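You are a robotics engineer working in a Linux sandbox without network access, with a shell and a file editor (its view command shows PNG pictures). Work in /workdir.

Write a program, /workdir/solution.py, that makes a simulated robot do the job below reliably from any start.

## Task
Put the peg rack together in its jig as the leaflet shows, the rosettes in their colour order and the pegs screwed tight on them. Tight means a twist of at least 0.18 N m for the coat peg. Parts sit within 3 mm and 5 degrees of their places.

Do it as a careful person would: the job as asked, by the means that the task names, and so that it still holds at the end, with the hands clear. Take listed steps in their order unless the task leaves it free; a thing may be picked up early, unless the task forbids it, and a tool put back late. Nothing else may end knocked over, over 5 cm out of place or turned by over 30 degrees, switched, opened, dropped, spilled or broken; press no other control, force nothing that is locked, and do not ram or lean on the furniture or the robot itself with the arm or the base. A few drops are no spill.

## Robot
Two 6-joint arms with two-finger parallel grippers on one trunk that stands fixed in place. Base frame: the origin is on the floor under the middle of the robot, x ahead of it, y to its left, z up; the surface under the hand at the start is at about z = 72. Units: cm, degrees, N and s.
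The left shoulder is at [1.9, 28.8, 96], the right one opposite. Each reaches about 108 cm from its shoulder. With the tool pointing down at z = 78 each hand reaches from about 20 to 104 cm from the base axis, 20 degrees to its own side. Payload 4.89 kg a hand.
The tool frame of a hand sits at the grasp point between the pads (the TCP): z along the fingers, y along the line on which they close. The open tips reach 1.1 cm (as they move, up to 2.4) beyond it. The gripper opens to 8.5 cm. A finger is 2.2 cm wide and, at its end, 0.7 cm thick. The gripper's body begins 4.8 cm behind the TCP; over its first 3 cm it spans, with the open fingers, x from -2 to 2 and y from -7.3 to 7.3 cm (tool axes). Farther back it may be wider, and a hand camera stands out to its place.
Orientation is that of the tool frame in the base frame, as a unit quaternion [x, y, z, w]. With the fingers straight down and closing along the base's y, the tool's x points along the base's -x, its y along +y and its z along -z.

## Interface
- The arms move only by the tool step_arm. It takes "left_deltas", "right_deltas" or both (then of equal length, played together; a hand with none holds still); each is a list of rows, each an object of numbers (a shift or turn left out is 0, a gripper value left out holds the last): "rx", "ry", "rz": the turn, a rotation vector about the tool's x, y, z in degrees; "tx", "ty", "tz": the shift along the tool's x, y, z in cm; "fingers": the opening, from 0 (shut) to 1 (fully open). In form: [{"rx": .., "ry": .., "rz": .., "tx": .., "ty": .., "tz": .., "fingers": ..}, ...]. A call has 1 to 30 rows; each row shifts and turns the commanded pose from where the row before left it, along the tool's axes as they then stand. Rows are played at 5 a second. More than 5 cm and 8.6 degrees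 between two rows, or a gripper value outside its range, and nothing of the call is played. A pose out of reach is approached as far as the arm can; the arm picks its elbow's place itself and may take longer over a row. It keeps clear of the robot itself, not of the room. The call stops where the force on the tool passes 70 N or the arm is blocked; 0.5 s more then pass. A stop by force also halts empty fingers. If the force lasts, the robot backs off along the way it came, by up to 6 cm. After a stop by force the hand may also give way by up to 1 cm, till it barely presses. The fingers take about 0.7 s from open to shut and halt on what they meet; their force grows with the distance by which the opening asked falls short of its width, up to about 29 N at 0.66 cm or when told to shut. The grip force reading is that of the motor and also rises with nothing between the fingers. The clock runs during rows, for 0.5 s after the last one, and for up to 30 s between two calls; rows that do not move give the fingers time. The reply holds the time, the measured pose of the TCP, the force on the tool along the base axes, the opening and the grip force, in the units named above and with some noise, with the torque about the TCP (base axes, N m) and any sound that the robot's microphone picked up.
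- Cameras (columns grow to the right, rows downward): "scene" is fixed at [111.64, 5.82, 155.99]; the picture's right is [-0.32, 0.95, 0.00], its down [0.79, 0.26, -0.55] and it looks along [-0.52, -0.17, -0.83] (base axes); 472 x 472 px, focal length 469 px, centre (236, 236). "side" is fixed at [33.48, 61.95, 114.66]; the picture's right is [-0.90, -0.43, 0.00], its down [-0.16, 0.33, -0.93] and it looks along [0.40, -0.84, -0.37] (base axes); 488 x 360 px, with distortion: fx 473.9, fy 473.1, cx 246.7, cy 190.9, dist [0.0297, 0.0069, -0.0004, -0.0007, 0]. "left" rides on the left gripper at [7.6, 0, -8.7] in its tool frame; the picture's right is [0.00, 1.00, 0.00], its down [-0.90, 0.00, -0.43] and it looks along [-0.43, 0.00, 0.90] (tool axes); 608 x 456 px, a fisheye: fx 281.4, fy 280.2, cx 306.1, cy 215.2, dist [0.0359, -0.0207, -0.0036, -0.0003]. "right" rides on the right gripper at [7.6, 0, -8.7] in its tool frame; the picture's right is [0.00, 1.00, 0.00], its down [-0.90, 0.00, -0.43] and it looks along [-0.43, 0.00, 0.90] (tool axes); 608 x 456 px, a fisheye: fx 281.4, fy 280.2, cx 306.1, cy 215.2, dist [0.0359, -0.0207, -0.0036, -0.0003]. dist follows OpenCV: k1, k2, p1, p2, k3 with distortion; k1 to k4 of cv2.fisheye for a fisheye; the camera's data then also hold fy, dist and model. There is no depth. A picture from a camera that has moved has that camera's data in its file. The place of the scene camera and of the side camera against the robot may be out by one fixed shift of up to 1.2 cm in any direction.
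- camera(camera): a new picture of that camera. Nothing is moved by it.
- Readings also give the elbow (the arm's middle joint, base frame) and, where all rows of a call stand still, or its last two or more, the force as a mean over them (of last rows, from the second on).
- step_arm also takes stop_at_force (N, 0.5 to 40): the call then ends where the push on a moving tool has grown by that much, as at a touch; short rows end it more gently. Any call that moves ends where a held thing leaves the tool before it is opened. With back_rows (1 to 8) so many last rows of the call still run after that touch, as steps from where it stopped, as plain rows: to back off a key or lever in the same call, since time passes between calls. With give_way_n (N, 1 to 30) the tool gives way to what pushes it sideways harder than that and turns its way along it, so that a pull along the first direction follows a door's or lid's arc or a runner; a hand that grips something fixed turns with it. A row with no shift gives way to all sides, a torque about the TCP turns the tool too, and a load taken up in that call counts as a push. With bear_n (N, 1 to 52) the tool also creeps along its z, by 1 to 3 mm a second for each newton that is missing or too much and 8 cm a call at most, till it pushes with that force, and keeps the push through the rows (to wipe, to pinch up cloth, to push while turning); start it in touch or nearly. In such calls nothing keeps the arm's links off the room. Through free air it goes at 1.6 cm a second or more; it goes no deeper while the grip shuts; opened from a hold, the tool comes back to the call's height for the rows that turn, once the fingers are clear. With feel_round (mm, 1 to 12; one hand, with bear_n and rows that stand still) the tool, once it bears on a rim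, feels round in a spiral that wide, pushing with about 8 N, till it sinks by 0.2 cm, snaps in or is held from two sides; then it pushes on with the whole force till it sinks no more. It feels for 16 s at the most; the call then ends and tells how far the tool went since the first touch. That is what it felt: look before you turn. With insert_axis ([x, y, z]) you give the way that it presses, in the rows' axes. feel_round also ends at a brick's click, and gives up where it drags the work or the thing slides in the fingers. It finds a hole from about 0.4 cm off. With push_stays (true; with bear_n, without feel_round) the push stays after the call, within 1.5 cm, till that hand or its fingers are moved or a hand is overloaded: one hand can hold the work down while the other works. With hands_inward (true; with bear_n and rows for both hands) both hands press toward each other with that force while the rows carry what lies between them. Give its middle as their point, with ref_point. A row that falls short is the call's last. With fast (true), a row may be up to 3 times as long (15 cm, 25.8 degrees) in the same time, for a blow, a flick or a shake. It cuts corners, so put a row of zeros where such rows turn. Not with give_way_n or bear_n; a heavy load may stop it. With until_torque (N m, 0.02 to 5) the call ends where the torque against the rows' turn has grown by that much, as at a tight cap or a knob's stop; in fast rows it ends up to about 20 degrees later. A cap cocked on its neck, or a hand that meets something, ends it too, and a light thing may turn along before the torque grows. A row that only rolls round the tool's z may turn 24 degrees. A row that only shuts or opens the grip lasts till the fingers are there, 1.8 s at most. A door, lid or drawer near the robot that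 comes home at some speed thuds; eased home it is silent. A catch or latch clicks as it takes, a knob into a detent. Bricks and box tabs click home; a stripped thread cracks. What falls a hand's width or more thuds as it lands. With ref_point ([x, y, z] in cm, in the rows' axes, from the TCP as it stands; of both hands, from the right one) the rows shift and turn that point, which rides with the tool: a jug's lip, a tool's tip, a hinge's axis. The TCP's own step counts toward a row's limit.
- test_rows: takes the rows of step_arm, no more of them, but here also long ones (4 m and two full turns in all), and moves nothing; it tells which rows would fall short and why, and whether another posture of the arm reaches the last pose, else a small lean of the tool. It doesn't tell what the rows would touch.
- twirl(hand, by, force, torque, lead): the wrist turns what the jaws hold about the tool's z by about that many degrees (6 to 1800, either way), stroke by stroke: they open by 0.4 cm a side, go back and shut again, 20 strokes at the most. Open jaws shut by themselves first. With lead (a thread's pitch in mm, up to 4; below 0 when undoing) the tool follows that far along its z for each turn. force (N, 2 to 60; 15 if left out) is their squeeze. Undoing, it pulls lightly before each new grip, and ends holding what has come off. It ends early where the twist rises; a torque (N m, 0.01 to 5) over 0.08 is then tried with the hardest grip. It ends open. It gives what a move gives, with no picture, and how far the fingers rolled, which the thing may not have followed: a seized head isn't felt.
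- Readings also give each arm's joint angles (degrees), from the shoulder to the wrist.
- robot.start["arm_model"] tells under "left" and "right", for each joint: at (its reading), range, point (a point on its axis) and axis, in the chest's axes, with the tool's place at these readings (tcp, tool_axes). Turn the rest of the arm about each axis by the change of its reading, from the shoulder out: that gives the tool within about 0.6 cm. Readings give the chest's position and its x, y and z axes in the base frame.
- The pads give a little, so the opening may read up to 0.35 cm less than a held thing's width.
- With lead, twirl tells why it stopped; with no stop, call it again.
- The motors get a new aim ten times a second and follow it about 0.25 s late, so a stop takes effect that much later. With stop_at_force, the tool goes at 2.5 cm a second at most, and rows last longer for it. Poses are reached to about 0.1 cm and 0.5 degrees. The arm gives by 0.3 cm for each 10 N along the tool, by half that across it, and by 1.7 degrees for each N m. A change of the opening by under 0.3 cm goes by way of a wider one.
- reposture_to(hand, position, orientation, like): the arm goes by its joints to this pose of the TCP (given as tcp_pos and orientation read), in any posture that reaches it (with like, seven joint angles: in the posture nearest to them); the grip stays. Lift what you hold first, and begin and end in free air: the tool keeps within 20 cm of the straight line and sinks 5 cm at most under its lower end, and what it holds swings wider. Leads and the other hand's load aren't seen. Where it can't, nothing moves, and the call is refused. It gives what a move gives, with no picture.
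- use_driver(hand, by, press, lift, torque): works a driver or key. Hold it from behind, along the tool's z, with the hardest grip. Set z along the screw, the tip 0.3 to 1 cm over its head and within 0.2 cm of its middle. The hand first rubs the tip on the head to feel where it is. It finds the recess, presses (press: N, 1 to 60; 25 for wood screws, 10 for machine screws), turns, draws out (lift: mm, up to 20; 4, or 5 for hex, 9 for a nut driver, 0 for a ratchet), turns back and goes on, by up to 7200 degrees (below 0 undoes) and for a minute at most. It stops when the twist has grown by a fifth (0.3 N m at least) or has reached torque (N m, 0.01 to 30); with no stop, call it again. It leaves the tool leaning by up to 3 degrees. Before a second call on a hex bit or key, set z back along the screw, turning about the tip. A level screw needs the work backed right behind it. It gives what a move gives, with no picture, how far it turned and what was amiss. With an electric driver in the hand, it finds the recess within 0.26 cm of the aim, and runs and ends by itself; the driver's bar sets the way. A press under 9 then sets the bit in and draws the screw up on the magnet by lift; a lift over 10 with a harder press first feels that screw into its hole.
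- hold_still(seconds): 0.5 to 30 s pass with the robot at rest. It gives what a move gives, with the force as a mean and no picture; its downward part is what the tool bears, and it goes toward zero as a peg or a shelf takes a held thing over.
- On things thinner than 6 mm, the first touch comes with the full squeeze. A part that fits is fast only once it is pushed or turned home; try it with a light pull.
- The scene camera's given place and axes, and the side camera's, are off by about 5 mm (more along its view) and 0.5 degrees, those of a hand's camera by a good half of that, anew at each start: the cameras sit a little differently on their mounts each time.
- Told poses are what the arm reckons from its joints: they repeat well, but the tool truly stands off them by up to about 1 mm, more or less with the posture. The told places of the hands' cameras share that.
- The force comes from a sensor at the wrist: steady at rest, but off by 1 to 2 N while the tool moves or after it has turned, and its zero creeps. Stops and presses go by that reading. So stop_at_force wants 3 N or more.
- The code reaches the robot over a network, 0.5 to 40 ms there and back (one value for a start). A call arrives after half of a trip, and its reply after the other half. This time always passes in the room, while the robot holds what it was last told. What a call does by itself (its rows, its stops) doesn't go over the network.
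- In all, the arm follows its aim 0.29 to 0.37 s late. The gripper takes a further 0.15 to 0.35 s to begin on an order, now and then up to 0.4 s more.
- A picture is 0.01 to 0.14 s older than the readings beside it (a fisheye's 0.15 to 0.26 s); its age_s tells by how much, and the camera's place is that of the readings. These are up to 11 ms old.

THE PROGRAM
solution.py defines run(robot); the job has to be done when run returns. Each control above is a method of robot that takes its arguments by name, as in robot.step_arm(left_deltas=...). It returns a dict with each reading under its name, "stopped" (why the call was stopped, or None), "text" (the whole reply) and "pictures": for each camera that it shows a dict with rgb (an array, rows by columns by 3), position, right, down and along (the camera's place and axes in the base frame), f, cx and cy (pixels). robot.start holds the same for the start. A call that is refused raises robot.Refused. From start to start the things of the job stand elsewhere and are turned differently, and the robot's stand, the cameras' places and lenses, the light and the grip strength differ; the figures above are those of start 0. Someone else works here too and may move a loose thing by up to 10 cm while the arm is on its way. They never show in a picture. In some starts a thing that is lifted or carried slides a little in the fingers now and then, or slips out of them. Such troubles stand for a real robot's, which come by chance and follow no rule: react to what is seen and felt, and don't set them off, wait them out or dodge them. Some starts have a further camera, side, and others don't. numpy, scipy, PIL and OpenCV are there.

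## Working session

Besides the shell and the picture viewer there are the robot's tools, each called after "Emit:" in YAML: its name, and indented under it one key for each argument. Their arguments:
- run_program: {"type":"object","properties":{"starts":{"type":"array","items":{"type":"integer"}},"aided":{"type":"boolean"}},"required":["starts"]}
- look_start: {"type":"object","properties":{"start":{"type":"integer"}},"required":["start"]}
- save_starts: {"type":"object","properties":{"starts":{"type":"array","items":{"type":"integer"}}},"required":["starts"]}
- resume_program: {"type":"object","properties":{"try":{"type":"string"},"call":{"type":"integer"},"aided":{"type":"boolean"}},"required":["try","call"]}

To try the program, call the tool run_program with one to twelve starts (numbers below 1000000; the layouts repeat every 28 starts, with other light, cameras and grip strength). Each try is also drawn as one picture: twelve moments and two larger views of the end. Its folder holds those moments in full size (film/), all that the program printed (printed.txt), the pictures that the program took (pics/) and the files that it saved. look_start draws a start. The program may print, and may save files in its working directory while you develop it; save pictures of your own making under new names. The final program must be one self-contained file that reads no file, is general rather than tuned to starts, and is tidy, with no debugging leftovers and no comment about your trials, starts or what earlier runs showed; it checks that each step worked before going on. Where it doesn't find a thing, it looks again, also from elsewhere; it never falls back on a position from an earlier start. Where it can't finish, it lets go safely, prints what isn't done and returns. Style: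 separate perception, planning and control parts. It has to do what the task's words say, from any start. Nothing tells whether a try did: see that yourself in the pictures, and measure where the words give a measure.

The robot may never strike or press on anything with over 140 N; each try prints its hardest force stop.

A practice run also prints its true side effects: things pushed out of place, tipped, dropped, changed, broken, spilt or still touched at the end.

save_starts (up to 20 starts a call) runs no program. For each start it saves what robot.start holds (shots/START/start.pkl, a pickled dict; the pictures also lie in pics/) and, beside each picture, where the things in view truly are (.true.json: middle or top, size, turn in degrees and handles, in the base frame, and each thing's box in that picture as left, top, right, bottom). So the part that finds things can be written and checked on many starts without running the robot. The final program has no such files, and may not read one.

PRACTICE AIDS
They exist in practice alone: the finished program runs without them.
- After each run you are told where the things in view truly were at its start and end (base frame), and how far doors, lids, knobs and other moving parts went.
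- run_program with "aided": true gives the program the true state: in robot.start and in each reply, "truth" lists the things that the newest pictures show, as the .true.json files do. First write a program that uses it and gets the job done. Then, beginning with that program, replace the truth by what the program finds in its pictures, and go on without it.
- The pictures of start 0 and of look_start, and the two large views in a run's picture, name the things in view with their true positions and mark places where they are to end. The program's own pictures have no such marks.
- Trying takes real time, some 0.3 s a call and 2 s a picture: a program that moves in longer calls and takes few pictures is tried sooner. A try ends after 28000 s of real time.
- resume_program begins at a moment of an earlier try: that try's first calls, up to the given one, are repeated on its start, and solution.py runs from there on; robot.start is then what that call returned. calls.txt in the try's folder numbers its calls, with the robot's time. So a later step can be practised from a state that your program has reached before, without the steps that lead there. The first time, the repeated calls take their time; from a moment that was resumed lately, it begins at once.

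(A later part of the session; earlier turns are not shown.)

```bash
cd /workdir && cat src/d_plan.py
```

```text
# ======================================================================================
# Planning: what the arms reach, which grip to use, and which way to go
# ======================================================================================

SIDES = {"left": 1, "right": -1}
HOVER = 5.5  # how far over a part the hand stops to look at it


class Chain:
    """The joints of one arm."""

    def __init__(self, model, chest):
        self.real = np.linalg.norm(model["axis"], axis=1) > 0.5
        self.points = apply(chest, np.array(model["point"])[self.real])
        self.axes = unit(np.array(model["axis"])[self.real] @ chest[:3, :3].T)
        self.rest = np.array(model["at"])[self.real]
        self.low, self.high = np.array(model["range"])[self.real].T
        self.tool = chest @ pose_of(model["tcp"], model["tool_axes"])
        self.roll_sign = np.sign(self.axes[-1] @ self.tool[:3, 2])

    def forward(self, angles):
        """The tool's pose, and a point on each joint's axis with that axis."""
        pose, points, axes = shift(), [], []
        for point, axis, angle in zip(self.points, self.axes, angles - self.rest):
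            points.append(apply(pose, point))
            axes.append(pose[:3, :3] @ axis)
            pose = pose @ shift(*point) @ turn(axis, angle) @ shift(*-point)
        return pose @ self.tool, np.array(points), np.array(axes)

    def solve(self, goal):
        """The joint angles for a pose of the tool, in the starting posture, or None."""
        angles = self.rest.copy()
        for _ in range(16):
            pose, points, axes = self.forward(angles)
            across = pose[:3, :2]
            error = np.r_[goal[:3, 3] - pose[:3, 3], swing(pose[:3, 2], goal[:3, 2]) @ across]
            if np.abs(error).max() < 0.05:
                roll = turn_vector(inverse(pose) @ goal)[2]
                angles[-1] = wrapped(angles[-1] + self.roll_sign * roll)
                return angles
            rates = np.hstack([np.radians(np.cross(axes, pose[:3, 3] - points)), axes @ across])[:-1]
            step = np.linalg.solve(rates @ rates.T + 1e-4 * np.eye(5), rates @ error)
            angles[:-1] += step * min(1, 20 / np.abs(step).max())
        return None

    def strain(self, angles):
        """Zero for an easy posture, more near the joints' limits, and infinite at them."""
        if angles is None:
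            return np.inf
        elbow, wrist = angles[2], angles[4]
        spare = min(np.min(angles - self.low), np.min(self.high - angles), elbow - 8,
                    abs(wrist) - 15, 165 - abs(wrist))
        return np.inf if spare < 8 else max(0.0, 25 - spare) / 8


def between(start, end, stride, roll=0.0):
    """Poses along the straight line to `end`, a row apart; `roll` says which way round to turn."""
    rest = turn_vector(inverse(start) @ end @ turn(Z, -roll))
    turning = np.hypot(np.hypot(*rest[:2]), rest[2] + roll)
    count = int(np.ceil(max(distance(start, end) / stride, turning / 8.2) - 1e-6))
    return [shift(*(end - start)[:3, 3] * share) @ start @ turn(rest, share) @ turn(Z, roll * share)
            for share in np.arange(1, count + 1) / max(count, 1)]


def backed_off(tool, by):
    """The tool drawn back upward in the plane of its pads."""
    return shift(*by * unit(Z - tool[2, 1] * tool[:3, 1])) @ tool


@lru_cache
def hand_skin(opening):
    """Points on the fingers, and points on the rest of the hand."""
    solids = hand_solids(opening)
    return (np.concatenate([solid.skin(0.6) for solid in solids[:2]]),
            np.concatenate([solid.skin(1.4) for solid in solids[2:]]))


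def clearance(points, solids, enough=3.0):
    """The least gap between the points and the solids, counted up to `enough`."""
    least = enough
    for solid in solids:
        near = np.abs(points - solid.pose[:3, 3]) < np.abs(solid.pose[:3, :3]) @ solid.half + enough
        least = solid.gap(points[near.all(1)]).min(initial=least)
    return least


def cheapest(options, surcharge):
    """The best of the (cost, option) pairs; the surcharge is only worked out where it matters."""
    best = (np.inf, None)
    for cost, option in sorted(options, key=lambda pair: pair[0]):
        if cost >= best[0]:
            break
        best = min(best, (cost + surcharge(option), option), key=lambda pair: pair[0])
    return best


def grips(shape, pose):
    """Ways to hold a part at this pose: their cost, and the tool's pose in the part's frame."""
    def grip(point, spin, lean, depth):
        return shift(*point) @ turn(Z, spin) @ turn(Y, lean) @ DOWN @ shift(z=-depth)

    if shape is BRACKET:
        return [(abs(lean) / 30, grip((0.8, 0, 5.2), spin, lean, 1.2))
                for spin in (0, 180) for lean in range(-45, 46, 15)]
    if shape is SHELF:
        return [(abs(y) / 3, grip((0, y, 6.6), spin, lean, 1.0))
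                for y in (0, 2.6, -2.6, 4, -4, 6, -6) for spin in (90, -90) for lean in range(-48, 49, 12)]
    up = pose[2, :3]
    level = np.degrees(np.arctan2(up[1], up[0]))  # the spin at which the fingers close level
    standing = tilt_of(pose) < 8
    spins = range(0, 360, 15) if standing else (level, level + 180)
    leans = (0, 20, -20, 35, -35) if standing else range(-80, 81, 10)
    height, depths = (0.4, (1.55, 2.05, 2.5)) if shape is ROSETTE else (4.65, (1.0, 1.45, 1.8))
    return [(depth - depths[0] + standing * abs(lean) / 30, grip((0, 0, height), spin, lean, depth))
            for spin in spins for lean in leans
            for depth in (depths[:1] if standing and shape is PEG else depths)]


@dataclass
class Transfer:
    """One hand takes a part and brings it to a goal."""
    hand: str
    part: Part
    grip: np.ndarray  # the tool's pose in the part's frame
    goal: np.ndarray
    final: bool  # whether the goal is the part's place, or a spot to take it up from anew


SET_DOWN_SPOTS = ([(1.5, y * side, 0) for y in (3, 9.5, 14.5) for side in (1, -1)]
                  + [(-8.5, y, PLATE_Z) for y in (0, 5, -5, 10, -10)]
                  + [(x, y, PLATE_Z) for x in (-8, 4) for y in (23.5, -24, -30)])


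class Planner:
    def __init__(self, chains, bench):
        self.chains, self.bench = chains, bench
        self.known = {}

    def risk(self, hand, tool, opening, part=None):
        """The cost of a pose of the tool by reach and by nearness to things; infinite if barred."""
        chain, rack = self.chains[hand], self.bench.rack
        fingers, rest = (apply(tool, points) for points in hand_skin(opening))
        things = moved(PINS, rack) + self.bench.things(but=[part])
        gap = min(clearance(fingers, things), clearance(rest, things + moved(JIG, rack)) - 0.2)
        if gap < 0.1 or clearance(fingers, moved(JIG, rack)) < 0.04:
            return np.inf
        angles = chain.solve(tool)
        strain = max(chain.strain(angles), chain.strain(chain.solve(shift(z=HOVER) @ tool)))
        if strain == np.inf or clearance(chain.forward(angles)[1][3:], self.bench.solids(), 9) < 9:
            return np.inf
        local = apply(inverse(rack), rest)
        off_jig = local[np.abs(local[:, 1]) > PLATE[3] + 8, 2]  # where unknown things may stand
        return (strain + 2 * max(0.0, 1.5 - gap) ** 2
                + 0.5 * max(0.0, TABLE_Z + 7 - off_jig.min(initial=np.inf)))

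    def _best(self, part, pose, goals, final):
        """The cheapest transfer of a part from this pose to one of the (cost, goal) pairs."""
        shape, home = part.shape, attitude(self.bench.rack) @ DOWN
        spins = [turn(Z, spin) for spin in (range(0, 360, 30) if shape.round else (0,))]
        goals = [(cost + distance(pose, goal) / 30, goal @ spin) for cost, goal in goals for spin in spins]

        def effort(tools, side):
            lean = np.degrees(np.arccos(np.clip(-tools[..., 2, 2], -1, 1)))
            return ((lean / 40) ** 2 + (1 - tools[..., :3, 0] @ home[:3, 0]) / 3
                    - side * (tools[..., 1, 3] - self.bench.rack[1, 3]) / 100)

        def risk(hand, tool):
            key = (hand, part, (np.round(tool, 2) + 0.0).tobytes())
                self.known[key] = self.risk(hand, tool, shape.opening, part)

        def surcharge(transfer):
            cost = risk(transfer.hand, pose @ transfer.grip)
            leaving = shift(z=shape.drop) @ transfer.goal @ transfer.grip
            return cost if cost == np.inf else cost + risk(transfer.hand, leaving)

        options = []
        for (cost, grip), (hand, side) in itertools.product(grips(shape, pose), SIDES.items()):
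            taking = pose @ grip
            if not goals or tilt_of(taking) < 110 or (final and shape.round and tilt_of(grip) < 179):
                continue
            facing = turn(Z, shape.round * np.degrees(np.arctan2(grip[0, 1], grip[1, 1])))
            ends = np.array([goal for _, goal in goals]) @ facing
            totals = cost + effort(taking, side) + effort(ends @ grip, side) + [c for c, _ in goals]
            options += [(total, Transfer(hand, part, grip, end, final)) for total, end in zip(totals, ends)]
        return cheapest(options, surcharge)

    def transfer(self, parts, place):
        """The next transfer that brings one of the parts toward a place, or None."""
        self.known = {}
        choices = [self._best(part, part.pose, [(0, place)], True) for part in parts]
        if min(cost for cost, _ in choices) > 5:
            for part in parts:
                spots = [(3 + self._best(part, spot, [(0, place)], True)[0], spot)
                         for spot in self.free_spots(part)]
                choices.append(self._best(part, part.pose, spots, False))
        note("costs", np.array([cost for cost, _ in choices]), quiet=True)
        self.cost = min(cost for cost, _ in choices)  # DEV
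        return min(choices, key=lambda choice: choice[0])[1]

    def free_spots(self, part):
        """Poses in which a part can be set down for the time being."""
        rack, shape = self.bench.rack, part.shape
        if shape is SHELF:
            return [rack @ shift(SHELF_GROOVE_X, 0, PLATE_Z)]
        if shape is BRACKET:
            spots = [shift(BRACKET_GROOVE_X, y, PLATE_Z) @ turn(Z, -90) for y in (0, 9, -9)]
        else:
            spots = [shift(*spot) for spot in SET_DOWN_SPOTS]
        things = moved(PINS, rack) + self.bench.things(but=[part])
        return [rack @ s for s in spots if clearance(apply(rack @ s, shape.skin), things) > 1.0]

    def route(self, hand, start, end, opening, load=None, stride=4.0):
        """The poses of the lowest way to `end` on which the hand and its load keep clear."""
        chain = self.chains[hand]
        points = np.concatenate(hand_skin(round(opening, 1)))
        if load:
            points = np.vstack([points, apply(inverse(start) @ load.pose, load.shape.skin)])
        solids = self.bench.solids(but=[load])
        first, last = chain.solve(start), chain.solve(end)
        if last is None:
            raise Trouble(f"the {hand} hand does not reach that far")
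        roll = 0.0 if first is None else chain.roll_sign * (last[-1] - first[-1])
        for height in min(start[2, 3], end[2, 3]) + np.arange(0, 30, 1.0):
            up, over = (shift(z=max(0.0, height - pose[2, 3])) @ pose for pose in (start, end))
            if all(clearance(apply(pose, points), solids, 1.2) >= 1.2
                   for pose in between(up, over, 1.5, roll)):
                return (between(start, up, stride) + between(up, over, stride, roll)
                        + between(over, end, stride / 2))
        raise Trouble(f"there is no clear way for the {hand} hand")

    def viewpoint(self, hand, x, y, z, yaw=0.0, pitch=0.0):
        """A pose to look from, given in the rack's frame; drawn toward the robot if need be."""
        pose = self.bench.rack @ shift(x, y, z) @ turn(Z, yaw) @ turn(Y, -pitch) @ DOWN
        homeward = unit((self.chains[hand].points[0] - pose[:3, 3]) * (1, 1, 0))
        for back in range(0, 60, 3):
            if self.risk(hand, shift(*back * homeward) @ pose, FULL_OPENING) < 1.0:
                return shift(*back * homeward) @ pose
        raise Trouble(f"the {hand} hand finds no place to look from")

    def standby(self, hand, tools, x=-11.0):
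        """Where an idle hand is clear of the other hand at these poses, and faces the last one."""
        side, tools = SIDES[hand], [inverse(self.bench.rack) @ tool for tool in tools]
        taken = max(side * apply(tool, -back * Z)[1] for tool in tools for back in (0, 25))
        y = side * max(taken + 18, 0)
        facing = np.degrees(np.arctan2(tools[-1][1, 3] - y, tools[-1][0, 3] - x))
        return self.viewpoint(hand, x, y, 12, facing, 36)

    def lookout(self, hand, tool, part):
        """From where the idle hand best sees a part that the other hand holds."""
        solids = self.bench.solids(but=[part]) + moved(hand_solids(part.shape.width), tool)

        def merit(pose):
            eye = apply(pose, HAND_CAMERA)
            points, _ = outline(part.shape, part.pose, eye)
            hidden = np.any([solid.hides(eye, points) for solid in solids], 0).mean()
            return abs(unit(eye - tool[:3, 3]) @ tool[:3, 1]) - hidden

        x = apply(inverse(self.bench.rack), tool[:3, 3])[0]
        return max((self.standby(hand, [tool], x - back) for back in (0, 5, 12)), key=merit)
```

```bash
cd /workdir && cat src/e_control.py src/z_dev.py
```

```text
# ======================================================================================
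# Control: moving the arms, gripping, seating and screwing
# ======================================================================================

STILL = [{}, {}]  # rows that let the hand come to rest before a picture
TIGHT = 0.18  # N m
TWISTS = (0.3, 0.24, 0.21, 0.19, TIGHT)  # tried in turn, as a weak grip slips at the higher ones
PITCH, THREAD = 0.1, 0.4  # the thread's advance per turn, and its length
STROKE = 320  # how far the wrist rolls in one go


class Body:
    """The robot with its newest readings."""

    def __init__(self, robot):
        self.robot, self.reply = robot, robot.start
        chest = pose_of(robot.start["chest position"], robot.start["chest axes"])
        self.arms = {hand: Arm(self, hand, Chain(robot.start["arm_model"][hand], chest))
                     for hand in SIDES}

    def play(self, rows, **options):
        """Plays each hand's rows; returns why they were stopped, or None."""
        count, stopped = max(map(len, rows.values())), None
        for first in range(0, count, 30):
            deltas = {f"{hand}_deltas": (own + [{}] * count)[first:min(first + 30, count)]
                      for hand, own in rows.items()}
            self.reply = self.robot.step_arm(**deltas, **options)
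            stopped = self.reply["stopped"]
            for arm in self.arms.values():
                arm.check_load()
            if stopped:
                break
        return stopped

    def view(self, camera, picture=None):
        """A camera's view, new unless a picture is given, with the hands as its blockers."""
        view = View(picture or self.robot.camera(camera=camera)["pictures"][camera])
        for hand, arm in self.arms.items():
            solids = moved(hand_solids(arm.width), arm.pose)
            view.blockers += solids[:-2] if hand == camera else solids
        if camera in self.arms:
            view.pose = view.pose @ self.arms[camera].mount
        return view


class Arm:
    def __init__(self, body, hand, chain):
        self.body, self.hand, self.chain = body, hand, chain
        self.mount = shift()  # how its camera sits off the told pose
        self.drift = shift()  # how the tool stands off the told pose, by the last picture
        self.wood = None  # the jig's tone in the last picture
        self.load, self.grip, self.held_width = None, None, 0.0

    def reading(self, name):
        return self.body.reply[f"{self.hand}_{name}"]

    @property
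    def pose(self):
        spin = Rotation.from_quat(self.reading("orientation")).as_rotvec(degrees=True)
        return self.drift @ shift(*self.reading("tcp_pos")) @ turn(spin)

    @property
    def width(self):
        return max(0.0, self.reading("grip_width"))

    def rows(self, poses):
        steps = [inverse(a) @ b for a, b in zip([self.pose, *poses], poses)]
        return [dict(zip(("tx", "ty", "tz", "rx", "ry", "rz"), map(float, (*s[:3, 3], *turn_vector(s)))))
                for s in steps]

    def play(self, rows, **options):
        return self.body.play({self.hand: rows}, **options)

    def glide(self, end, stride=2.0, **options):
        return self.play(self.rows(between(self.pose, end, stride)), **options)

    def feel(self, end, stride=0.25):
        """Goes toward the pose until something is touched; returns whether it was."""
        return bool(self.glide(end, stride, stop_at_force=4))

    def check_load(self):
        """Moves the held part along with the hand, and notices when it is no longer held well."""
        part = self.load
        if part is None:
            return
        part.pose = self.pose @ inverse(self.grip)
        if self.width < 0.35:
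            self.load = None
            part.lose()
            raise Trouble(f"the {part} slipped out of the fingers")
        if abs(self.width - self.held_width) > 0.45:
            self.held_width = self.width
            raise Trouble(f"the {part} sits badly in the fingers")

    def set_fingers(self, opening, then=()):
        self.load = None
        return self.play([{"fingers": opening / FULL_OPENING}, *then])

    def pick(self, part, grip):
        """From right over a part, with open fingers, takes it and lifts it."""
        tool = part.pose @ grip
        self.glide(backed_off(tool, 3.8 if part.shape.width < 1 else 3.0))
        if self.feel(tool, 0.5) and distance(self.pose, tool) > 0.3:
            part.lose()
            raise Trouble(f"the fingers met something on their way round the {part}")
        self.set_fingers(0)
        note("gripped", part, self.width, six(inverse(tool) @ self.pose))
        if not -0.4 < self.width - part.shape.width < 0.25:
            self.set_fingers(max(part.shape.opening, min(self.width + 1, FULL_OPENING)))
            part.lose()
            raise Trouble(f"the fingers did not close on the {part}")
        self.load, self.grip, self.held_width = part, grip, self.width
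        if self.glide(backed_off(tool, 3.5), 1.2):
            raise Trouble(f"the {part} did not lift")

    def height_over(self, goal):
        return self.load.pose[2, 3] - goal[2, 3]

    def seat(self, goal, entry):
        """Lowers the held part the last `entry` onto a stud or into a slot; True if it went in."""
        self.glide(shift(z=entry + 0.6) @ goal @ self.grip, 1.0)
        touched = self.feel(shift(z=-1.2) @ goal @ self.grip)
        note("seat touch", touched, self.height_over(goal))
        down = [float(v) for v in -self.pose[2, :3]]
        if touched and self.height_over(goal) > 0.2 + self.load.shape.drop:
            self.play([{}] * 5, bear_n=7, insert_axis=down)
            note("seat borne", six(inverse(goal) @ self.load.pose))
        if touched and self.height_over(goal) > 0.4 * entry:
            self.play([{}] * 3, bear_n=10, feel_round=4, insert_axis=down)
            note("seat felt", six(inverse(goal) @ self.load.pose))
        return touched and self.height_over(goal) < 0.5 * entry

    def rise(self):
        return self.rows(between(self.pose, backed_off(self.pose, HOVER), 1.5)) + STILL

    def release(self):
        """Opens the fingers and draws them up, clear of the part."""
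        opening = min(max(self.load.shape.opening, self.width + 1), FULL_OPENING)
        self.set_fingers(opening, self.rise())

    def roll_rows(self, to, step=24, lead=0.0):
        """Rows that roll the tool until its wrist joint stands at this angle, counted clockwise."""
        by = float(to - self.chain.roll_sign * self.reading("joint angles")[-1])
        count = int(abs(by) // step) + 1
        return [{"rz": by / count, "tz": lead * by / count / 360}] * count

    def regrip(self, peg, roll, opening):
        """Lets go of an upright peg, rolls back, and takes its head again squarely."""
        self.set_fingers(PEG.width + 1.3, self.roll_rows(roll))
        tool = shift(*apply(peg, (0, 0, PEG.height))) @ attitude(upright(self.pose @ DOWN) @ DOWN)
        self.play(self.rows(between(self.pose, tool, 1.0)) + [{}, {"fingers": opening / FULL_OPENING}])
        note("regrip", self.width, self.reading("gripper_force"), quiet=roll < -100 and self.width > 2.7)
        if abs(self.width - PEG.width) > 0.25:
            raise Trouble("the peg is no longer on its stud")

    def run_down(self, seated, strokes):
        """Turns the peg down its thread with a light grip, which slips once the peg binds."""
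        for left in reversed(range(strokes)):
            self.regrip(shift(z=left * PITCH) @ seated, -STROKE / 2, PEG.width - 0.4)
            self.play(self.roll_rows(STROKE / 2, lead=PITCH), until_torque=TWISTS[0])

    def tighten(self, seated):
        """Turns the peg on slowly with the hardest grip; returns the twist reached, or 0."""
        for twist in TWISTS:
            self.regrip(seated, 100, 0.0)
            slack = self.reading("moment")[2]
            reached = self.play(self.roll_rows(145, step=3), until_torque=twist)
            grown = self.reading("moment")[2] - slack
            note("tighten", twist, bool(reached), self.reading("joint angles")[-1], grown)
            if reached:
                return twist
        return 0.0

    def screw(self, seated):
        """Screws the peg that stands on its stud tight, lets go, and returns the twist."""
        for strokes in (int(THREAD / PITCH * 360 // STROKE) + 1, 2, 3):
            self.run_down(seated, strokes)
            twist = self.tighten(seated)
            if twist:
                break
        self.set_fingers(PEG.opening, self.rise())
        return twist


# ---- development hooks ----
import pickle, time, traceback
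np.set_printoptions(precision=2, suppress=True, linewidth=250)
DEV = dict(clock=0, n=0, pics=0, truth=None, log=[], t0=time.process_time(), out=[])
def six(T): return np.r_[T[:3, 3], turn_vector(T)]
def _near(part):
    T = [t for t in (DEV["truth"] or []) if part.shape.name in t["name"] and (part.shape is not SHELF or "rack" in t["name"]) and (part.shape is not ROSETTE or part.colour in t["name"])]
    return min(T, key=lambda t: np.linalg.norm(t["centre"] - part.middle), default=None)
def note(*a, quiet=False, view=None, job=None):
    if quiet: return
    txt = " ".join(str(round(float(x), 2)) if isinstance(x, (float, np.floating)) else str(x) for x in a).replace("array", "")
    if a[0] in ("held", "relook", "placed") and a[1].pose is not None:
        t = _near(a[1])
        back = [t for t in DEV["truth"] or [] if t["name"] == "rack back"]
        off = (back[0]["centre"] - DEV["log"][-1]["rack"][:3, 3]) if back else 0
        if t: txt += f" | true-believed {t['centre'] - a[1].middle - off} tilt {t['tilt']}"
    DEV["out"].append(f"[{DEV['n']} p{DEV['pics']} {DEV['clock']:.0f}s] " + txt)
    if job is not None:
        DEV["log"].append(dict(tag=a[0], n=DEV["n"], pic=DEV["pics"], truth=DEV["truth"], rack=job.bench.rack,
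            parts=[(p.shape.name, p.colour, p.pose, p.fitted) for p in job.bench.parts],
            arms={h: (m.pose, m.width, m.mount, m.drift, m.grip if m.load else None) for h, m in job.arms.items()},
            view=view and dict(lens={k: v for k, v in view.lens.items() if k != "rgb"}, png=cv2.imencode(".png", view.lens["rgb"])[1], pose=view.pose, wood=view.wood, blockers=[(s.pose, s.half, s.rounding) for s in view.blockers])))
class Spy:
    def __init__(s, r): s.r = r; s.start = r.start; s.Refused = r.Refused
    def step_arm(s, **k):
        o = s.r.step_arm(**k); DEV["n"] += 1; DEV["clock"] = o["clock"]
        extra = [l for l in o["text"].split("\n") if l and not l.startswith(("left", "right", "chest", "clock")) and "as much as was asked" not in l]
        if extra: note("reply", " | ".join(l[:150].split("; the commanded")[0] for l in extra))
        return o
    def camera(s, **k):
        if DEV["pics"] > 150: raise RuntimeError("too many pictures")
        o = s.r.camera(**k); DEV["n"] += 1; DEV["pics"] += 1; DEV["truth"] = o.get("truth"); return o
_run = run
def run(robot):
    try: _run(Spy(robot))
    except Exception: traceback.print_exc(file=__import__("sys").stdout)
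    print("cpu", round(time.process_time() - DEV["t0"]), "clock", DEV["clock"], "pics", DEV["pics"])
    open("notes.txt", "w").write("\n".join(DEV["out"]) + "\n")
    pickle.dump(DEV["log"], open("log.pkl", "wb"))
```

```bash
cd /workdir && cat src/f_job.py
```

```text
# ======================================================================================
# The job
# ======================================================================================

# Where the left hand looks from (x, y, z and yaw in the rack's frame); the right one mirrors it.
SURVEYS = ([(-9, 30, 17, 0), (0, 22, 15, 80), (8, 29, 17, 0), (0, 19, 15, -80), (-8, 14, 19, 0)],
           [(-14, 13, 15, 0), (-13, 24, 14, -40), (-2, 40, 20, 0), (9, 22, 20, -40), (3, 13, 16, 0)])
ROUND_A_SPOT = ((-6, 0), (3, 7), (3, -7))
NEAR_THE_JIG = box(-24, 26, -50, 44, -5, 10)


@dataclass(eq=False)
class Place:
    """Where a part belongs."""
    shape: Shape
    colour: str
    pose: np.ndarray
    entry: float  # how far it sinks between meeting its stud or slot and coming to rest
    part: Part = None
    twist: float = 0.0

    @property
    def done(self):
        return self.part is not None and (self.shape is not PEG or self.twist >= TIGHT)

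    def suits(self, part):
        return (part.shape, part.colour) == (self.shape, self.colour)

    def holds(self, part):
        """Whether the part sits here, as far as pictures can tell; a peg may still be loose."""
        off = inverse(self.pose) @ part.pose
        turned_by = tilt_of(off) if self.shape.round else np.linalg.norm(turn_vector(off))
        apart = np.linalg.norm(part.middle - self.shape.middle(self.pose))
        return (apart < 1.0 and turned_by < 15) if self.shape is PEG else (apart < 0.4 and turned_by < 6)

    def receive(self, part):
        self.part, part.pose, part.fitted = part, self.pose, True


class Job:
    def __init__(self, robot):
        self.body = Body(robot)
        self.arms = self.body.arms
        self.bench = Bench(None)
        self.planner = Planner({hand: arm.chain for hand, arm in self.arms.items()}, self.bench)
        self.places = []

    # ---------------------------------------------------------------- moving about

    def other(self, arm):
        return next(other for other in self.arms.values() if other is not arm)

    def travel(self, ends, opening=None):
        """Takes each arm in `ends` to its pose by a clear way; empty fingers open as asked."""
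        for _ in range(3):
            rows = {}
            for arm, end in ends.items():
                way = self.planner.route(arm.hand, arm.pose, end, max(arm.width, opening or 0),
                                         arm.load, 3.0 if arm.load else 4.0)
                rows[arm.hand] = arm.rows(way) + [dict(row) for row in STILL]
                if opening is not None:
                    rows[arm.hand][0]["fingers"] = opening / FULL_OPENING
            if self.body.play(rows):
                raise Trouble("an arm was stopped on its way")
            ends = {arm: end for arm, end in ends.items() if distance(arm.pose, end) > 0.6
                    or np.linalg.norm(turn_vector(inverse(end) @ arm.pose)) > 2}
            if not ends:
                return
            note("fell short", [six(inverse(end) @ arm.pose) for arm, end in ends.items()])
        raise Trouble("an arm did not get to where it was sent")

    def make_room(self, arm, poses):
        """Sends the other arm to where it is out of the way of these poses."""
        other = self.other(arm)
        self.travel({other: self.planner.standby(other.hand, [arm.pose, *poses])}, FULL_OPENING)

    # ---------------------------------------------------------------- looking

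    def snap(self, arm):
        view = self.body.view(arm.hand)
        tones = (self.bench.wood_tone(view), arm.wood, np.median(view.tones, (0, 1)))
        view.wood = arm.wood = next(tone for tone in tones if tone is not None)
        return view

    def look(self, arm):
        """A new view, aligned with the rack by the edges of the back and the jig."""
        view = self.snap(arm)
        _, rack, support = fit_jig([view], self.bench, np.zeros(6), (0.1, 0.1, 0, 0, 0, 0.12))
        arm.drift = self.bench.rack @ inverse(rack) if support > 0.3 else shift()
        view.pose = arm.drift @ view.pose
        arm.check_load()
        note("look", arm.hand, support, six(inverse(rack) @ self.bench.rack)[[0, 1, 5]], view=view, job=self)
        return view

    def survey(self, stations, look):
        """Both hands look from several places; returns each arm's views."""
        views = {arm: [] for arm in self.arms.values()}
        for x, y, z, yaw in stations:
            self.travel({self.arms[hand]: self.planner.viewpoint(hand, x, side * y, z, side * yaw)
                         for hand, side in SIDES.items()}, FULL_OPENING)
            for arm in views:
                views[arm].append(look(arm))
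        return views

    def find_rack(self):
        """Finds the rack, and how the hands' cameras sit; returns the views taken for it."""
        views = [self.body.view(*named) for named in self.body.robot.start["pictures"].items()]
        for stations in (SURVEYS[0], SURVEYS[0], SURVEYS[0] + SURVEYS[1]):
            self.bench.rack = find_jig(views)
            if self.bench.rack is None:
                self.body.play({hand: arm.rows(between(arm.pose, shift(0, 6 * SIDES[hand], 3) @ arm.pose, 3))
                                + STILL for hand, arm in self.arms.items()})
                views = [self.body.view(camera) for camera in ("scene", *SIDES)]
                continue
            taken = self.survey(stations, self.snap)
            views = [view for own in taken.values() for view in own]
            if self.calibrate(taken):
                self.feel_height()
                self.calibrate(taken)
                return views
        raise Trouble("the jig is not to be seen")

    def calibrate(self, views):
        """Fits the cameras' mounts and the rack's pose to each arm's views; True if they fit."""
        fits = {arm: fit_jig(own, self.bench, (0.35, 0.35, 0.35, 0.5, 0.5, 0.5), (0.8, 0.8, 0, 0, 0, 1.2))
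                for arm, own in views.items()}
        (_, one, support), (_, two, also) = fits.values()
        note("calibrate", *[(six(m), six(r), round(s, 2)) for m, r, s in fits.values()])
        if min(support, also) < 0.4 or distance(one, two) > 0.5:
            return False
        for arm, (mount, _, _) in fits.items():
            arm.mount = arm.mount @ mount
        apart = inverse(one) @ two
        self.bench.rack = one @ nudge(np.r_[apart[:3, 3], turn_vector(apart)] / 2)
        return True

    def feel_height(self):
        """Corrects the rack's height by a light touch of shut fingers on the back."""
        spots = [(0, (hand, self.bench.rack @ shift(1.5, 14 * side, tip_reach(0)) @ DOWN))
                 for hand, side in SIDES.items()]
        _, choice = cheapest(spots, lambda spot: self.planner.risk(spot[0], shift(z=2) @ spot[1], 0))
        if choice is None:
            raise Trouble("the rack is out of reach")
        arm, touch = self.arms[choice[0]], choice[1]
        self.travel({arm: shift(z=12) @ touch}, 0)
        arm.glide(shift(z=2.5) @ touch)
        if not arm.feel(shift(z=-2.5) @ touch, 0.3):
            raise Trouble("the back is not where it was seen")
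        note("height", arm.pose[2, 3] - touch[2, 3])
        self.bench.rack = shift(z=arm.pose[2, 3] - touch[2, 3]) @ self.bench.rack
        arm.glide(shift(z=12) @ touch, 4.0)

    def missing(self):
        return [part for part in self.bench.parts if part.pose is None]

    def review(self, views):
        """Forgets the places of loose parts that the views show to be there no longer."""
        for part in self.bench.loose():
            if part.pose is not None and sum(is_gone(part, v, self.bench) for v in views) > len(views) / 3:
                part.lose()

    def find_missing(self, views, area):
        for (shape, _), group in itertools.groupby(self.missing(), lambda p: (p.shape, p.colour)):
            parts = list(group)
            if shape is LEAFLET:
                parts[0].pose = find_leaflet(views, self.bench)
            elif shape is SHELF:
                find_shelf(parts[0], views, self.bench)
            else:
                find_parts(parts, views, self.bench, area)

    def search_round(self, spot):
        """Looks for the missing parts near a spot, from three sides."""
        x, y, _ = apply(inverse(self.bench.rack), spot)
        arm = self.arms["left" if spot[1] > 0 else "right"]
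        stations = [self.planner.viewpoint(arm.hand, x + dx, y + dy, 14) for dx, dy in ROUND_A_SPOT]
        self.make_room(arm, stations)
        views = []
        for station in stations:
            self.travel({arm: station}, FULL_OPENING)
            views.append(self.look(arm))
        self.review(views)
        self.find_missing(views, drum(17, -5, 10, x, y).moved(self.bench.rack))

    def search(self, wanted):
        """Looks for parts that have got lost and for the wanted ones; returns those of them found."""
        lost = [part for part in self.missing() if part.last_seen is not None]
        for part in lost:
            if part.pose is None:
                self.search_round(part.last_seen)
            part.last_seen = None
        for stations in SURVEYS[::-1]:
            if any(part.pose is None for part in lost) or all(part.pose is None for part in wanted):
                views = [view for own in self.survey(stations, self.look).values() for view in own]
                self.find_missing(views, NEAR_THE_JIG.moved(self.bench.rack))
        return [part for part in wanted if part.pose is not None]

    def read_leaflet(self, leaflet):
        """The rosettes' colours from left to right, as the leaflet shows them."""
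        arm = self.arms["left"]
        for back, aside in ((9, 0), (7, 3), (12, -3)):
            x, y, z = apply(inverse(self.bench.rack) @ leaflet.pose, SHEET_ROSETTES.mean(0))
            station = self.planner.viewpoint(arm.hand, x - back, y + aside, z + 7, pitch=40)
            self.make_room(arm, [upright(station @ DOWN) @ DOWN])
            self.travel({arm: station}, FULL_OPENING)
            view = self.snap(arm)
            pose, support = fit_outline(LEAFLET, "paper", leaflet.pose, [view], [], (0.4, 0.4, 0, 0, 0, 1))
            note("sheet", support, six(inverse(leaflet.pose) @ pose), view=view, job=self)
            order = read_colour_order(view, pose if (support or 0) > CLEARLY_SEEN else leaflet.pose)
            if order:
                return order
            found = find_leaflet([view], self.bench)
            leaflet.pose = leaflet.pose if found is None else found
        raise Trouble("the colour order cannot be read from the leaflet")

    def measure_grip(self, arm):
        """Sees from both hands how the held part sits in the fingers; returns how far it has slid."""
        part, other = arm.load, self.other(arm)
        self.travel({other: self.planner.lookout(other.hand, arm.pose, part)})
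        views = [self.look(arm), self.look(other)]
        pose, support = fit_held(part, arm.pose, views, self.bench)
        if support < 0.2:
            raise Trouble(f"the {part} does not show in the fingers as it should")
        slid = np.linalg.norm(apply(pose, part.shape.skin) - apply(part.pose, part.shape.skin), axis=1).max()
        part.pose, arm.grip = pose, inverse(pose) @ arm.pose
        return slid

    # ---------------------------------------------------------------- assembling

    def approach(self, arm, transfer):
        """Goes over a part, and takes a close look at whether it is still where it was seen."""
        part = transfer.part
        tool = part.pose @ transfer.grip
        self.make_room(arm, [tool, transfer.goal @ transfer.grip])
        self.travel({arm: backed_off(tool, HOVER)}, part.shape.opening)
        view = self.look(arm)
        pose, support = refit(part, part.pose, [view], self.bench, 0.2)
        note("relook", part, support, six(inverse(part.pose) @ pose))
        if (support or 0) < 0.18 or distance(pose, part.pose) > 0.6:
            part.lose()
        else:
            part.pose = pose
        self.review([view])
        for lost in self.missing():
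            if lost.last_seen is not None:
                raise Trouble(f"the {lost} is not where it was")

    def bring(self, arm, goal, entry):
        """Carries the held part to just over its goal, allowing for how it has slid in the fingers."""
        part = arm.load
        beside_brackets = shift(x=1.6 if part.shape is SHELF else 0)
        for _ in range(3):
            self.travel({arm: shift(z=entry + 1.6) @ goal @ beside_brackets @ arm.grip})
            if self.measure_grip(arm) < 0.4:
                break
        entering = shift(z=max(entry / 2, part.shape.drop, 0.3)) @ goal @ arm.grip
        if self.planner.risk(arm.hand, entering, part.shape.width, part) == np.inf:
            raise Trouble(f"the {part} has slid too far in the fingers")

    def set_down(self, arm, spot):
        """Stands the held part on a free spot, or in its groove, and sees where it has come to rest."""
        part, entry = arm.load, 0.0 if arm.load.shape.round else 1.7
        self.bring(arm, spot, entry)
        if entry:
            arm.seat(spot, entry)
        else:
            arm.glide(shift(z=1.0) @ spot @ arm.grip, 1.0)
            arm.feel(shift(z=-0.8) @ spot @ arm.grip, 0.2)
        arm.release()
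        part.pose, support = refit(part, spot, [self.look(arm)], self.bench, 0.3)
        note("set down", support, six(inverse(spot) @ part.pose))
        if (support or 0) < 0.25:
            part.lose()

    def insert(self, arm, place, goal):
        """Puts the held part in its place, and checks the result."""
        part = arm.load
        rest = shift(z=THREAD if part.shape is PEG else 0) @ goal
        for _ in range(3):
            self.bring(arm, rest, place.entry)
            if arm.seat(rest, place.entry):
                break
            arm.glide(shift(z=place.entry + 1.6 - arm.height_over(rest)) @ arm.pose)
        else:
            raise Trouble(f"the {part} does not go into its place")
        if part.shape is PEG:
            self.screw_on(arm, part, place)
            return
        arm.release()
        views = [self.look(arm), self.look(self.other(arm))]
        part.pose, support = fit_outline(part.shape, part.colour, place.pose, views,
                                         self.bench.solids(but=[part]), (0.1, 0.1, 0.15, 1, 1, 1))
        note("placed", part, support, six(inverse(place.pose) @ part.pose))
        if (support or 0) > 0.2 and place.holds(part):
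            place.receive(part)
        else:
            part.lose()
        self.review(views[:1])

    def screw_on(self, arm, peg, place):
        """With the fingers round a peg that stands on its stud, screws it tight."""
        peg.lose()  # until it binds, it may still come off
        place.twist = arm.screw(place.pose)
        place.receive(peg)
        print(f"A peg is screwed on with {place.twist:.2f} N m.")
        self.review([self.look(arm)])

    def advance(self, place, parts):
        """Takes the next step toward filling a place with one of these parts."""
        part = next((part for part in parts if place.holds(part)), None)
        if part and part.shape is not PEG:
            place.receive(part)
            return
        transfer = self.planner.transfer([part] if part else parts, place.pose)
        if transfer is None:
            for part in parts:
                part.lose()
            raise Trouble(f"there is no way to take hold of a {part}")
        note("==== transfer", transfer.part, self.planner.cost, transfer.hand, transfer.final, six(inverse(self.bench.rack) @ transfer.part.pose @ transfer.grip @ DOWN), six(inverse(self.bench.rack) @ transfer.goal @ transfer.grip @ DOWN))
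        arm = self.arms[transfer.hand]
        self.approach(arm, transfer)
        if part:
            arm.feel(part.pose @ transfer.grip, 0.5)
            self.screw_on(arm, part, place)
            return
        arm.pick(transfer.part, transfer.grip)
        if transfer.final:
            self.insert(arm, place, transfer.goal)
        else:
            self.set_down(arm, transfer.goal)

    def let_go(self):
        """Sets down whatever is held, on a free spot if one is in reach, and lifts the hands."""
        for arm in self.arms.values():
            part = arm.load
            if part:
                spots = [(distance(spot, part.pose) / 30, spot @ turn(Z, part.shape.round * turn_vector(inverse(spot) @ upright(part.pose))[2]) @ arm.grip)
                         for spot in self.planner.free_spots(part)]
                _, tool = cheapest(spots, lambda t: self.planner.risk(arm.hand, t, part.shape.opening, part))
                if tool is not None:
                    self.make_room(arm, [arm.pose, tool])
                    self.travel({arm: shift(z=3) @ tool})
                arm.feel(shift(z=-14) @ arm.pose, 0.3)
                arm.release()
                part.lose()
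            low = self.bench.rack[2, 3] + 10 - arm.pose[2, 3]
            if low > 1:
                arm.set_fingers(min(arm.width + 0.8, FULL_OPENING))
                arm.glide(backed_off(arm.pose, low))

    def fill(self, place):
        """Works at a place until its part sits in it, starting over after any trouble."""
        vain_searches = 0
        for _ in range(12):
            try:
                self.let_go()
                parts = self.search([part for part in self.bench.loose() if place.suits(part)])
                if parts:
                    self.advance(place, parts)
                vain_searches += not parts
            except Trouble as trouble:
                print(f"Trouble: {trouble}.")
                note("trouble", str(trouble), job=self)
            if place.part:
                return
            if vain_searches == 2:
                break
        raise Trouble(f"the {place.shape.name} could not be {'found' if vain_searches else 'fitted'}")

    def assemble(self):
        views = self.find_rack()
        leaflet = Part(LEAFLET, "paper")
        self.bench.parts += ([Part(SHELF, "wood"), leaflet] + [Part(BRACKET, "ply") for _ in BRACKET_YS]
                             + [Part(PEG, "peg") for _ in STUD_YS] + [Part(ROSETTE, hue) for hue in HUES])
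        self.find_missing(views, NEAR_THE_JIG.moved(self.bench.rack))
        if not self.search([leaflet]):
            raise Trouble("the leaflet is not to be seen")
        for part in self.missing():
            self.search([part])
        rack = self.bench.rack
        self.places = (
            [Place(ROSETTE, colour, rack @ shift(STUD_X, y), STUD_TOP)
             for colour, y in zip(self.read_leaflet(leaflet), STUD_YS)][::-1]
            + [Place(PEG, "peg", rack @ shift(STUD_X, y, ROSETTE.height), STUD_TOP - ROSETTE.height - THREAD)
               for y in STUD_YS]
            + [Place(BRACKET, "ply", rack @ shift(BRACKET_X, y, -TAB), TAB) for y in BRACKET_YS]
            + [Place(SHELF, "wood", rack @ shift(SHELF_X, 0, -TAB), TAB)])
        for place in self.places:
            self.fill(place)

    def withdraw(self):
        """Ends with empty hands, well clear of the rack."""
        if self.bench.rack is not None:
            self.let_go()
            self.travel({self.arms[hand]: self.planner.viewpoint(hand, -14, 30 * side, 22)
                         for hand, side in SIDES.items()}, FULL_OPENING)
            note("end", job=self)

    def report(self):
        undone = [str(Part(place.shape, place.colour)) for place in self.places if not place.done]
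        if not self.places:
            print("Not done: no part is fitted.")
        elif undone:
            print("Not done: " + ", ".join(undone) + ".")
        else:
            print("The rack is assembled.")


def run(robot):
    job = Job(robot)
    for stage in (job.assemble, job.withdraw):
        try:
            stage()
        except (Trouble, robot.Refused) as trouble:
            print(f"Giving up: {trouble}.")
    job.report()
```

```bash
cd /workdir; cat ed.py lg.sh t_p.py; ls runs
```

```text
def sub(f,a,b,n=1):
    f='src/'+{'a':'a_model','b':'b_view','c':'c_find','d':'d_plan','e':'e_control','f':'f_job','z':'z_dev'}[f]+'.py'; s=open(f).read()
    if isinstance(a,tuple):
        i=s.index(a[0]); j=s.index(a[1],i) if a[1] else len(s); s=s[:i]+b+s[j:]
    else:
        assert s.count(a)==n,(s.count(a),a); s=s.replace(a,b)
    open(f,'w').write(s)
#!/bin/bash
# lg.sh run pattern
grep -E "${2:-.}" runs/$1/notes.txt | grep -v "] look" | sed 's/  */ /g; s/\[ /[/g; s/ \]/]/g; s/reply the [a-z]* tool went since the first touch/went/; s/| stopped in row 3 ([a-z]* hand): it sank and bears again, or is held from two sides/sank/; s/true-believed/tb/; s/reply stopped in row \([0-9]*\) ([a-z]* hand): the torque grew by the amount asked/TQ\1/; s/-0\. /0 /g; s/ 0\. / 0 /g' | cut -c1-${3:-170}
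exec(open('dev.py').read())
def mkplanner(i):
    s=pickle.load(open(f'shots/{i}/start.pkl','rb')); T=truth(i)
    c=[np.array(t['centre'][:2])-({'red':1,'yellow':-11,'blue':-5,'green':7}[t['name'].split()[0]],27) for t in T if 'rosette' in t['name']][0]
    b=Bench(shift(*c,74.7),[p for p in tparts(T) if p.shape in (PEG,)])
    b.parts+=[Part(SHELF,'wood',b.rack@shift(9.8,0,-1.8)),Part(LEAFLET,'paper',b.rack@shift(13,5,-1.97)@turn(Y,22))]+[Part(BRACKET,'ply',b.rack@shift(-12,y,-1.8)@turn(Z,-90)) for y in (0,9,-9)]+[Part(ROSETTE,c,b.rack@shift(x,27,-.8)) for c,x in {'red':1,'yellow':-11,'blue':-5,'green':7}.items()]
    P=pickle.load(open('tmp/lf.pkl','rb'))[i]
    if P is not None: [p for p in b.parts if p.shape is LEAFLET][0].pose=P
    chest=pose_of(s['chest position'],s['chest axes'])
    return s,b,Planner({h:Chain(s['arm_model'][h],chest) for h in SIDES},b)
if __name__=='__main__':
  for i in map(int,sys.argv[1:]):
    s,b,pl=mkplanner(i); rack=b.rack
    V=[View(p) if n in('scene','side') else mk2(p) for n,p in s['pictures'].items()]; print('L',i,rack[:2,3])
    places=[(ROSETTE,c,rack@shift(STUD_X,y)) for c,y in zip(HUES,STUD_YS)][::-1]+[(PEG,'peg',rack@shift(STUD_X,y,.8)) for y in STUD_YS]+[(BRACKET,'ply',rack@shift(BRACKET_X,y,-TAB)) for y in BRACKET_YS]+[(SHELF,'wood',rack@shift(SHELF_X,0,-TAB))]
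    for sh,c,pose in places:
        for k in range(3):
            t=time.time(); P=[p for p in b.loose() if p.shape is sh and p.colour==c]
            if not P: break
            tr=pl.transfer(P,pose); cost=pl.cost; p=tr.part if tr else P[0]
            if tr is None: print('  NONE',p,six(inverse(rack)@p.pose)); break
            f=lambda T:np.int32(np.round(six(inverse(rack)@T@tr.grip@DOWN)))
            if cost>3 or len(sys.argv)<4: print(' ',p,round(cost,1),tr.hand,tr.final,f(p.pose),f(tr.goal),round(time.time()-t,1))
            oh=[h for h in SIDES if h!=tr.hand][0]
            try: pl.standby(oh,[p.pose@tr.grip,tr.goal@tr.grip]); p.pose=shift(z=3)@tr.goal; lo=six(inverse(rack)@pl.lookout(oh,p.pose@tr.grip,p))[:3]; len(sys.argv)<3 and print("      lookout",lo)
            except Trouble as e: print('  STANDBY',e)
            p.pose=tr.goal
            if tr.final: p.fitted=True; break
003_start21
004_start0
005_start0
006_start12
006_start22
006_start48
006_start5
006_start51
006_start54
007_start0
007_start15
007_start19
007_start27
008_start0
009_start0
010_start0
010_start12
010_start22
010_start3
011_start12
012_start29
012_start31
012_start35
012_start37
012_start41
012_start48
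012_start50
012_start52
013_start31
014_start29
```

View /workdir/start0/pics/000_scene.png

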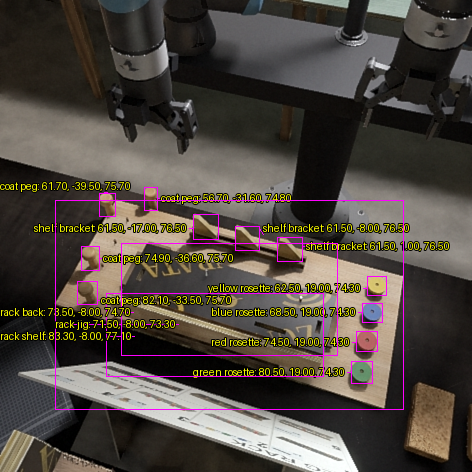

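```bash
cd /workdir && cat solution.py | tail -45; head -c 3500 runs/013_start31/printed.txt; echo ------; head -c 3500 runs/014_start29/printed.txt
```

```text
import numpy as np
def run(robot):
    H='right'; S={}
    def go(rows,**k): S['o']=robot.step_arm(**{H+'_deltas':rows},**k); return S['o']
    o=S['o']=robot.start; 
    def r(k): return S['o'][H+'_'+k]
    def yaw():
        tcp=np.array(r('tcp_pos'))
        T=robot.camera(camera='right')['truth']
        t=min((t for t in T if t['name']=='coat peg'),key=lambda t:np.linalg.norm(np.array(t['centre'])[:2]-tcp[:2]))
        return t['yaw'],t['tilt'],np.round(t['centre']-tcp,2).tolist()
    def roll(to,step=24):
        by=to-r('joint angles')[-1]; n=int(abs(by)//step)+1; return [{'rz':by/n}]*n
    OPEN={'fingers':.48}
    if r('tcp_pos')[2]<79.5:
        print(r('grip_width'),yaw())
        go([{'tz':-1.167}]*3); print(r('grip_width'),r('tcp_pos'),yaw())
        go([{'tx':1.36,'ty':2.1,'tz':-.34}]*5+[{}]*2); print(r('grip_width'),r('tcp_pos'),yaw())
        for i in range(3): go([{}]*4); print(r('grip_width'),r('tcp_pos'),yaw())
        return
    print('after run-down',r('moment'),r('contact_force'),yaw())
    go([OPEN]); print('open',r('moment'),r('contact_force'))
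    for to in (100,40,-20,-80,-20,40,100):
        go(roll(to)); print(to,r('moment'),r('contact_force'))
    def trial(name,j,dz=0,step=3,by=54,**k):
        go([OPEN]+roll(j+24)+[{'tz':dz},{},{'fingers':0},{'rz':-12},{'rz':-12}]); m0=r('moment')[2]
        go(roll(j+by,step),**k); m1=r('moment')[2]; f=r('contact_force'); w=r('grip_width')
        go([OPEN]); print(name,m0,m1,r('moment')[2],w,np.round(np.array(f)-r('contact_force'),1),yaw()); go([{'tz':-dz}])
    trial('j100',76); trial('j0',-24); trial('j45',20); trial('higher',-24,-.7); trial('lower',-24,.6)
    trial('fast',-24,step=12,by=120); trial('long',-100,step=8,by=220); trial('give',-24,give_way_n=2)
    for tq in (.22,.3):
        o=robot.twirl(hand=H,by=60,force=60,torque=tq,lead=1)
        print(tq,o['stopped'],yaw())
after run-down [-0.38, -1.58, 0.24] [-11.4, 2.6, 4.8] (-25.0, 0, [0.04, -0.01, -2.73])
open [-0.46, -1.59, 0.26] [-10.6, 3.0, 4.8]
100 [-0.45, -1.66, 0.27] [-11.0, 2.9, 4.7]
40 [-0.32, -1.16, 0.2] [-7.8, 2.1, 3.5]
-20 [-0.18, -0.65, 0.12] [-4.4, 1.2, 1.7]
-80 [-0.01, -0.18, 0.05] [-1.3, 0.2, 0.6]
-20 [-0.2, -0.67, 0.11] [-4.5, 1.3, 2.1]
40 [-0.33, -1.22, 0.19] [-8.2, 2.1, 2.9]
100 [-0.45, -1.65, 0.28] [-11.0, 2.9, 4.7]
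j100 0.22 0.32 0.28 2.77 [ 0.4 -0.2  0. ] (-55.0, 0, [0.05, -0.01, -2.76])
j0 0.08 0.21 0.18 2.77 [0.  0.  0.2] (-85.0, 0, [0.06, -0.01, -2.74])
j45 0.15 0.28 0.25 2.77 [0.4 0.1 0.4] (-115.0, 0, [0.05, -0.02, -2.75])
higher 0.08 0.45 0.19 2.77 [ 0.6  0.3 -0.1] (-144.0, 0, [0.06, -0.02, -3.46])
lower 0.06 0.48 0.18 2.77 [ 0.4 -0.3 -0.2] (-155.0, 0, [-0.03, -0.03, -2.15])
fast 0.01 0.72 0.29 2.77 [-3.5 -3.5  0.5] (-156.0, 0, [0.0, 0.02, -2.77])
long -0.17 0.67 0.29 2.77 [-3.2 -1.5 -0.2] (-157.0, 0, [-0.06, 0.0, -2.73])
give -0.01 0.37 0.08 2.77 [ 0.1 -1.   0.4] (-155.0, 0, [0.0, 0.0, -2.77])
0.22 the twist at the wrist rose to the torque asked for (-150.0, 0, [0.01, -0.01, -2.77])
0.3 the twist at the wrist rose to the torque asked for (-150.0, 0, [0.01, -0.01, -2.77])
------
2.76 (-97.0, 1, [-0.03, -0.03, -2.86])
2.76 [82.58, -16.85, 82.08] (-99.0, 0, [-0.08, -0.05, -3.38])
2.76 [75.76, -6.36, 83.7] (-99.0, 0, [-0.06, -0.04, -3.4])
2.76 [75.77, -6.37, 83.69] (-99.0, 0, [-0.07, -0.03, -3.39])
2.76 [75.77, -6.37, 83.69] (-99.0, 0, [-0.07, -0.03, -3.39])
2.76 [75.77, -6.37, 83.69] (-99.0, 0, [-0.07, -0.03, -3.39])
```

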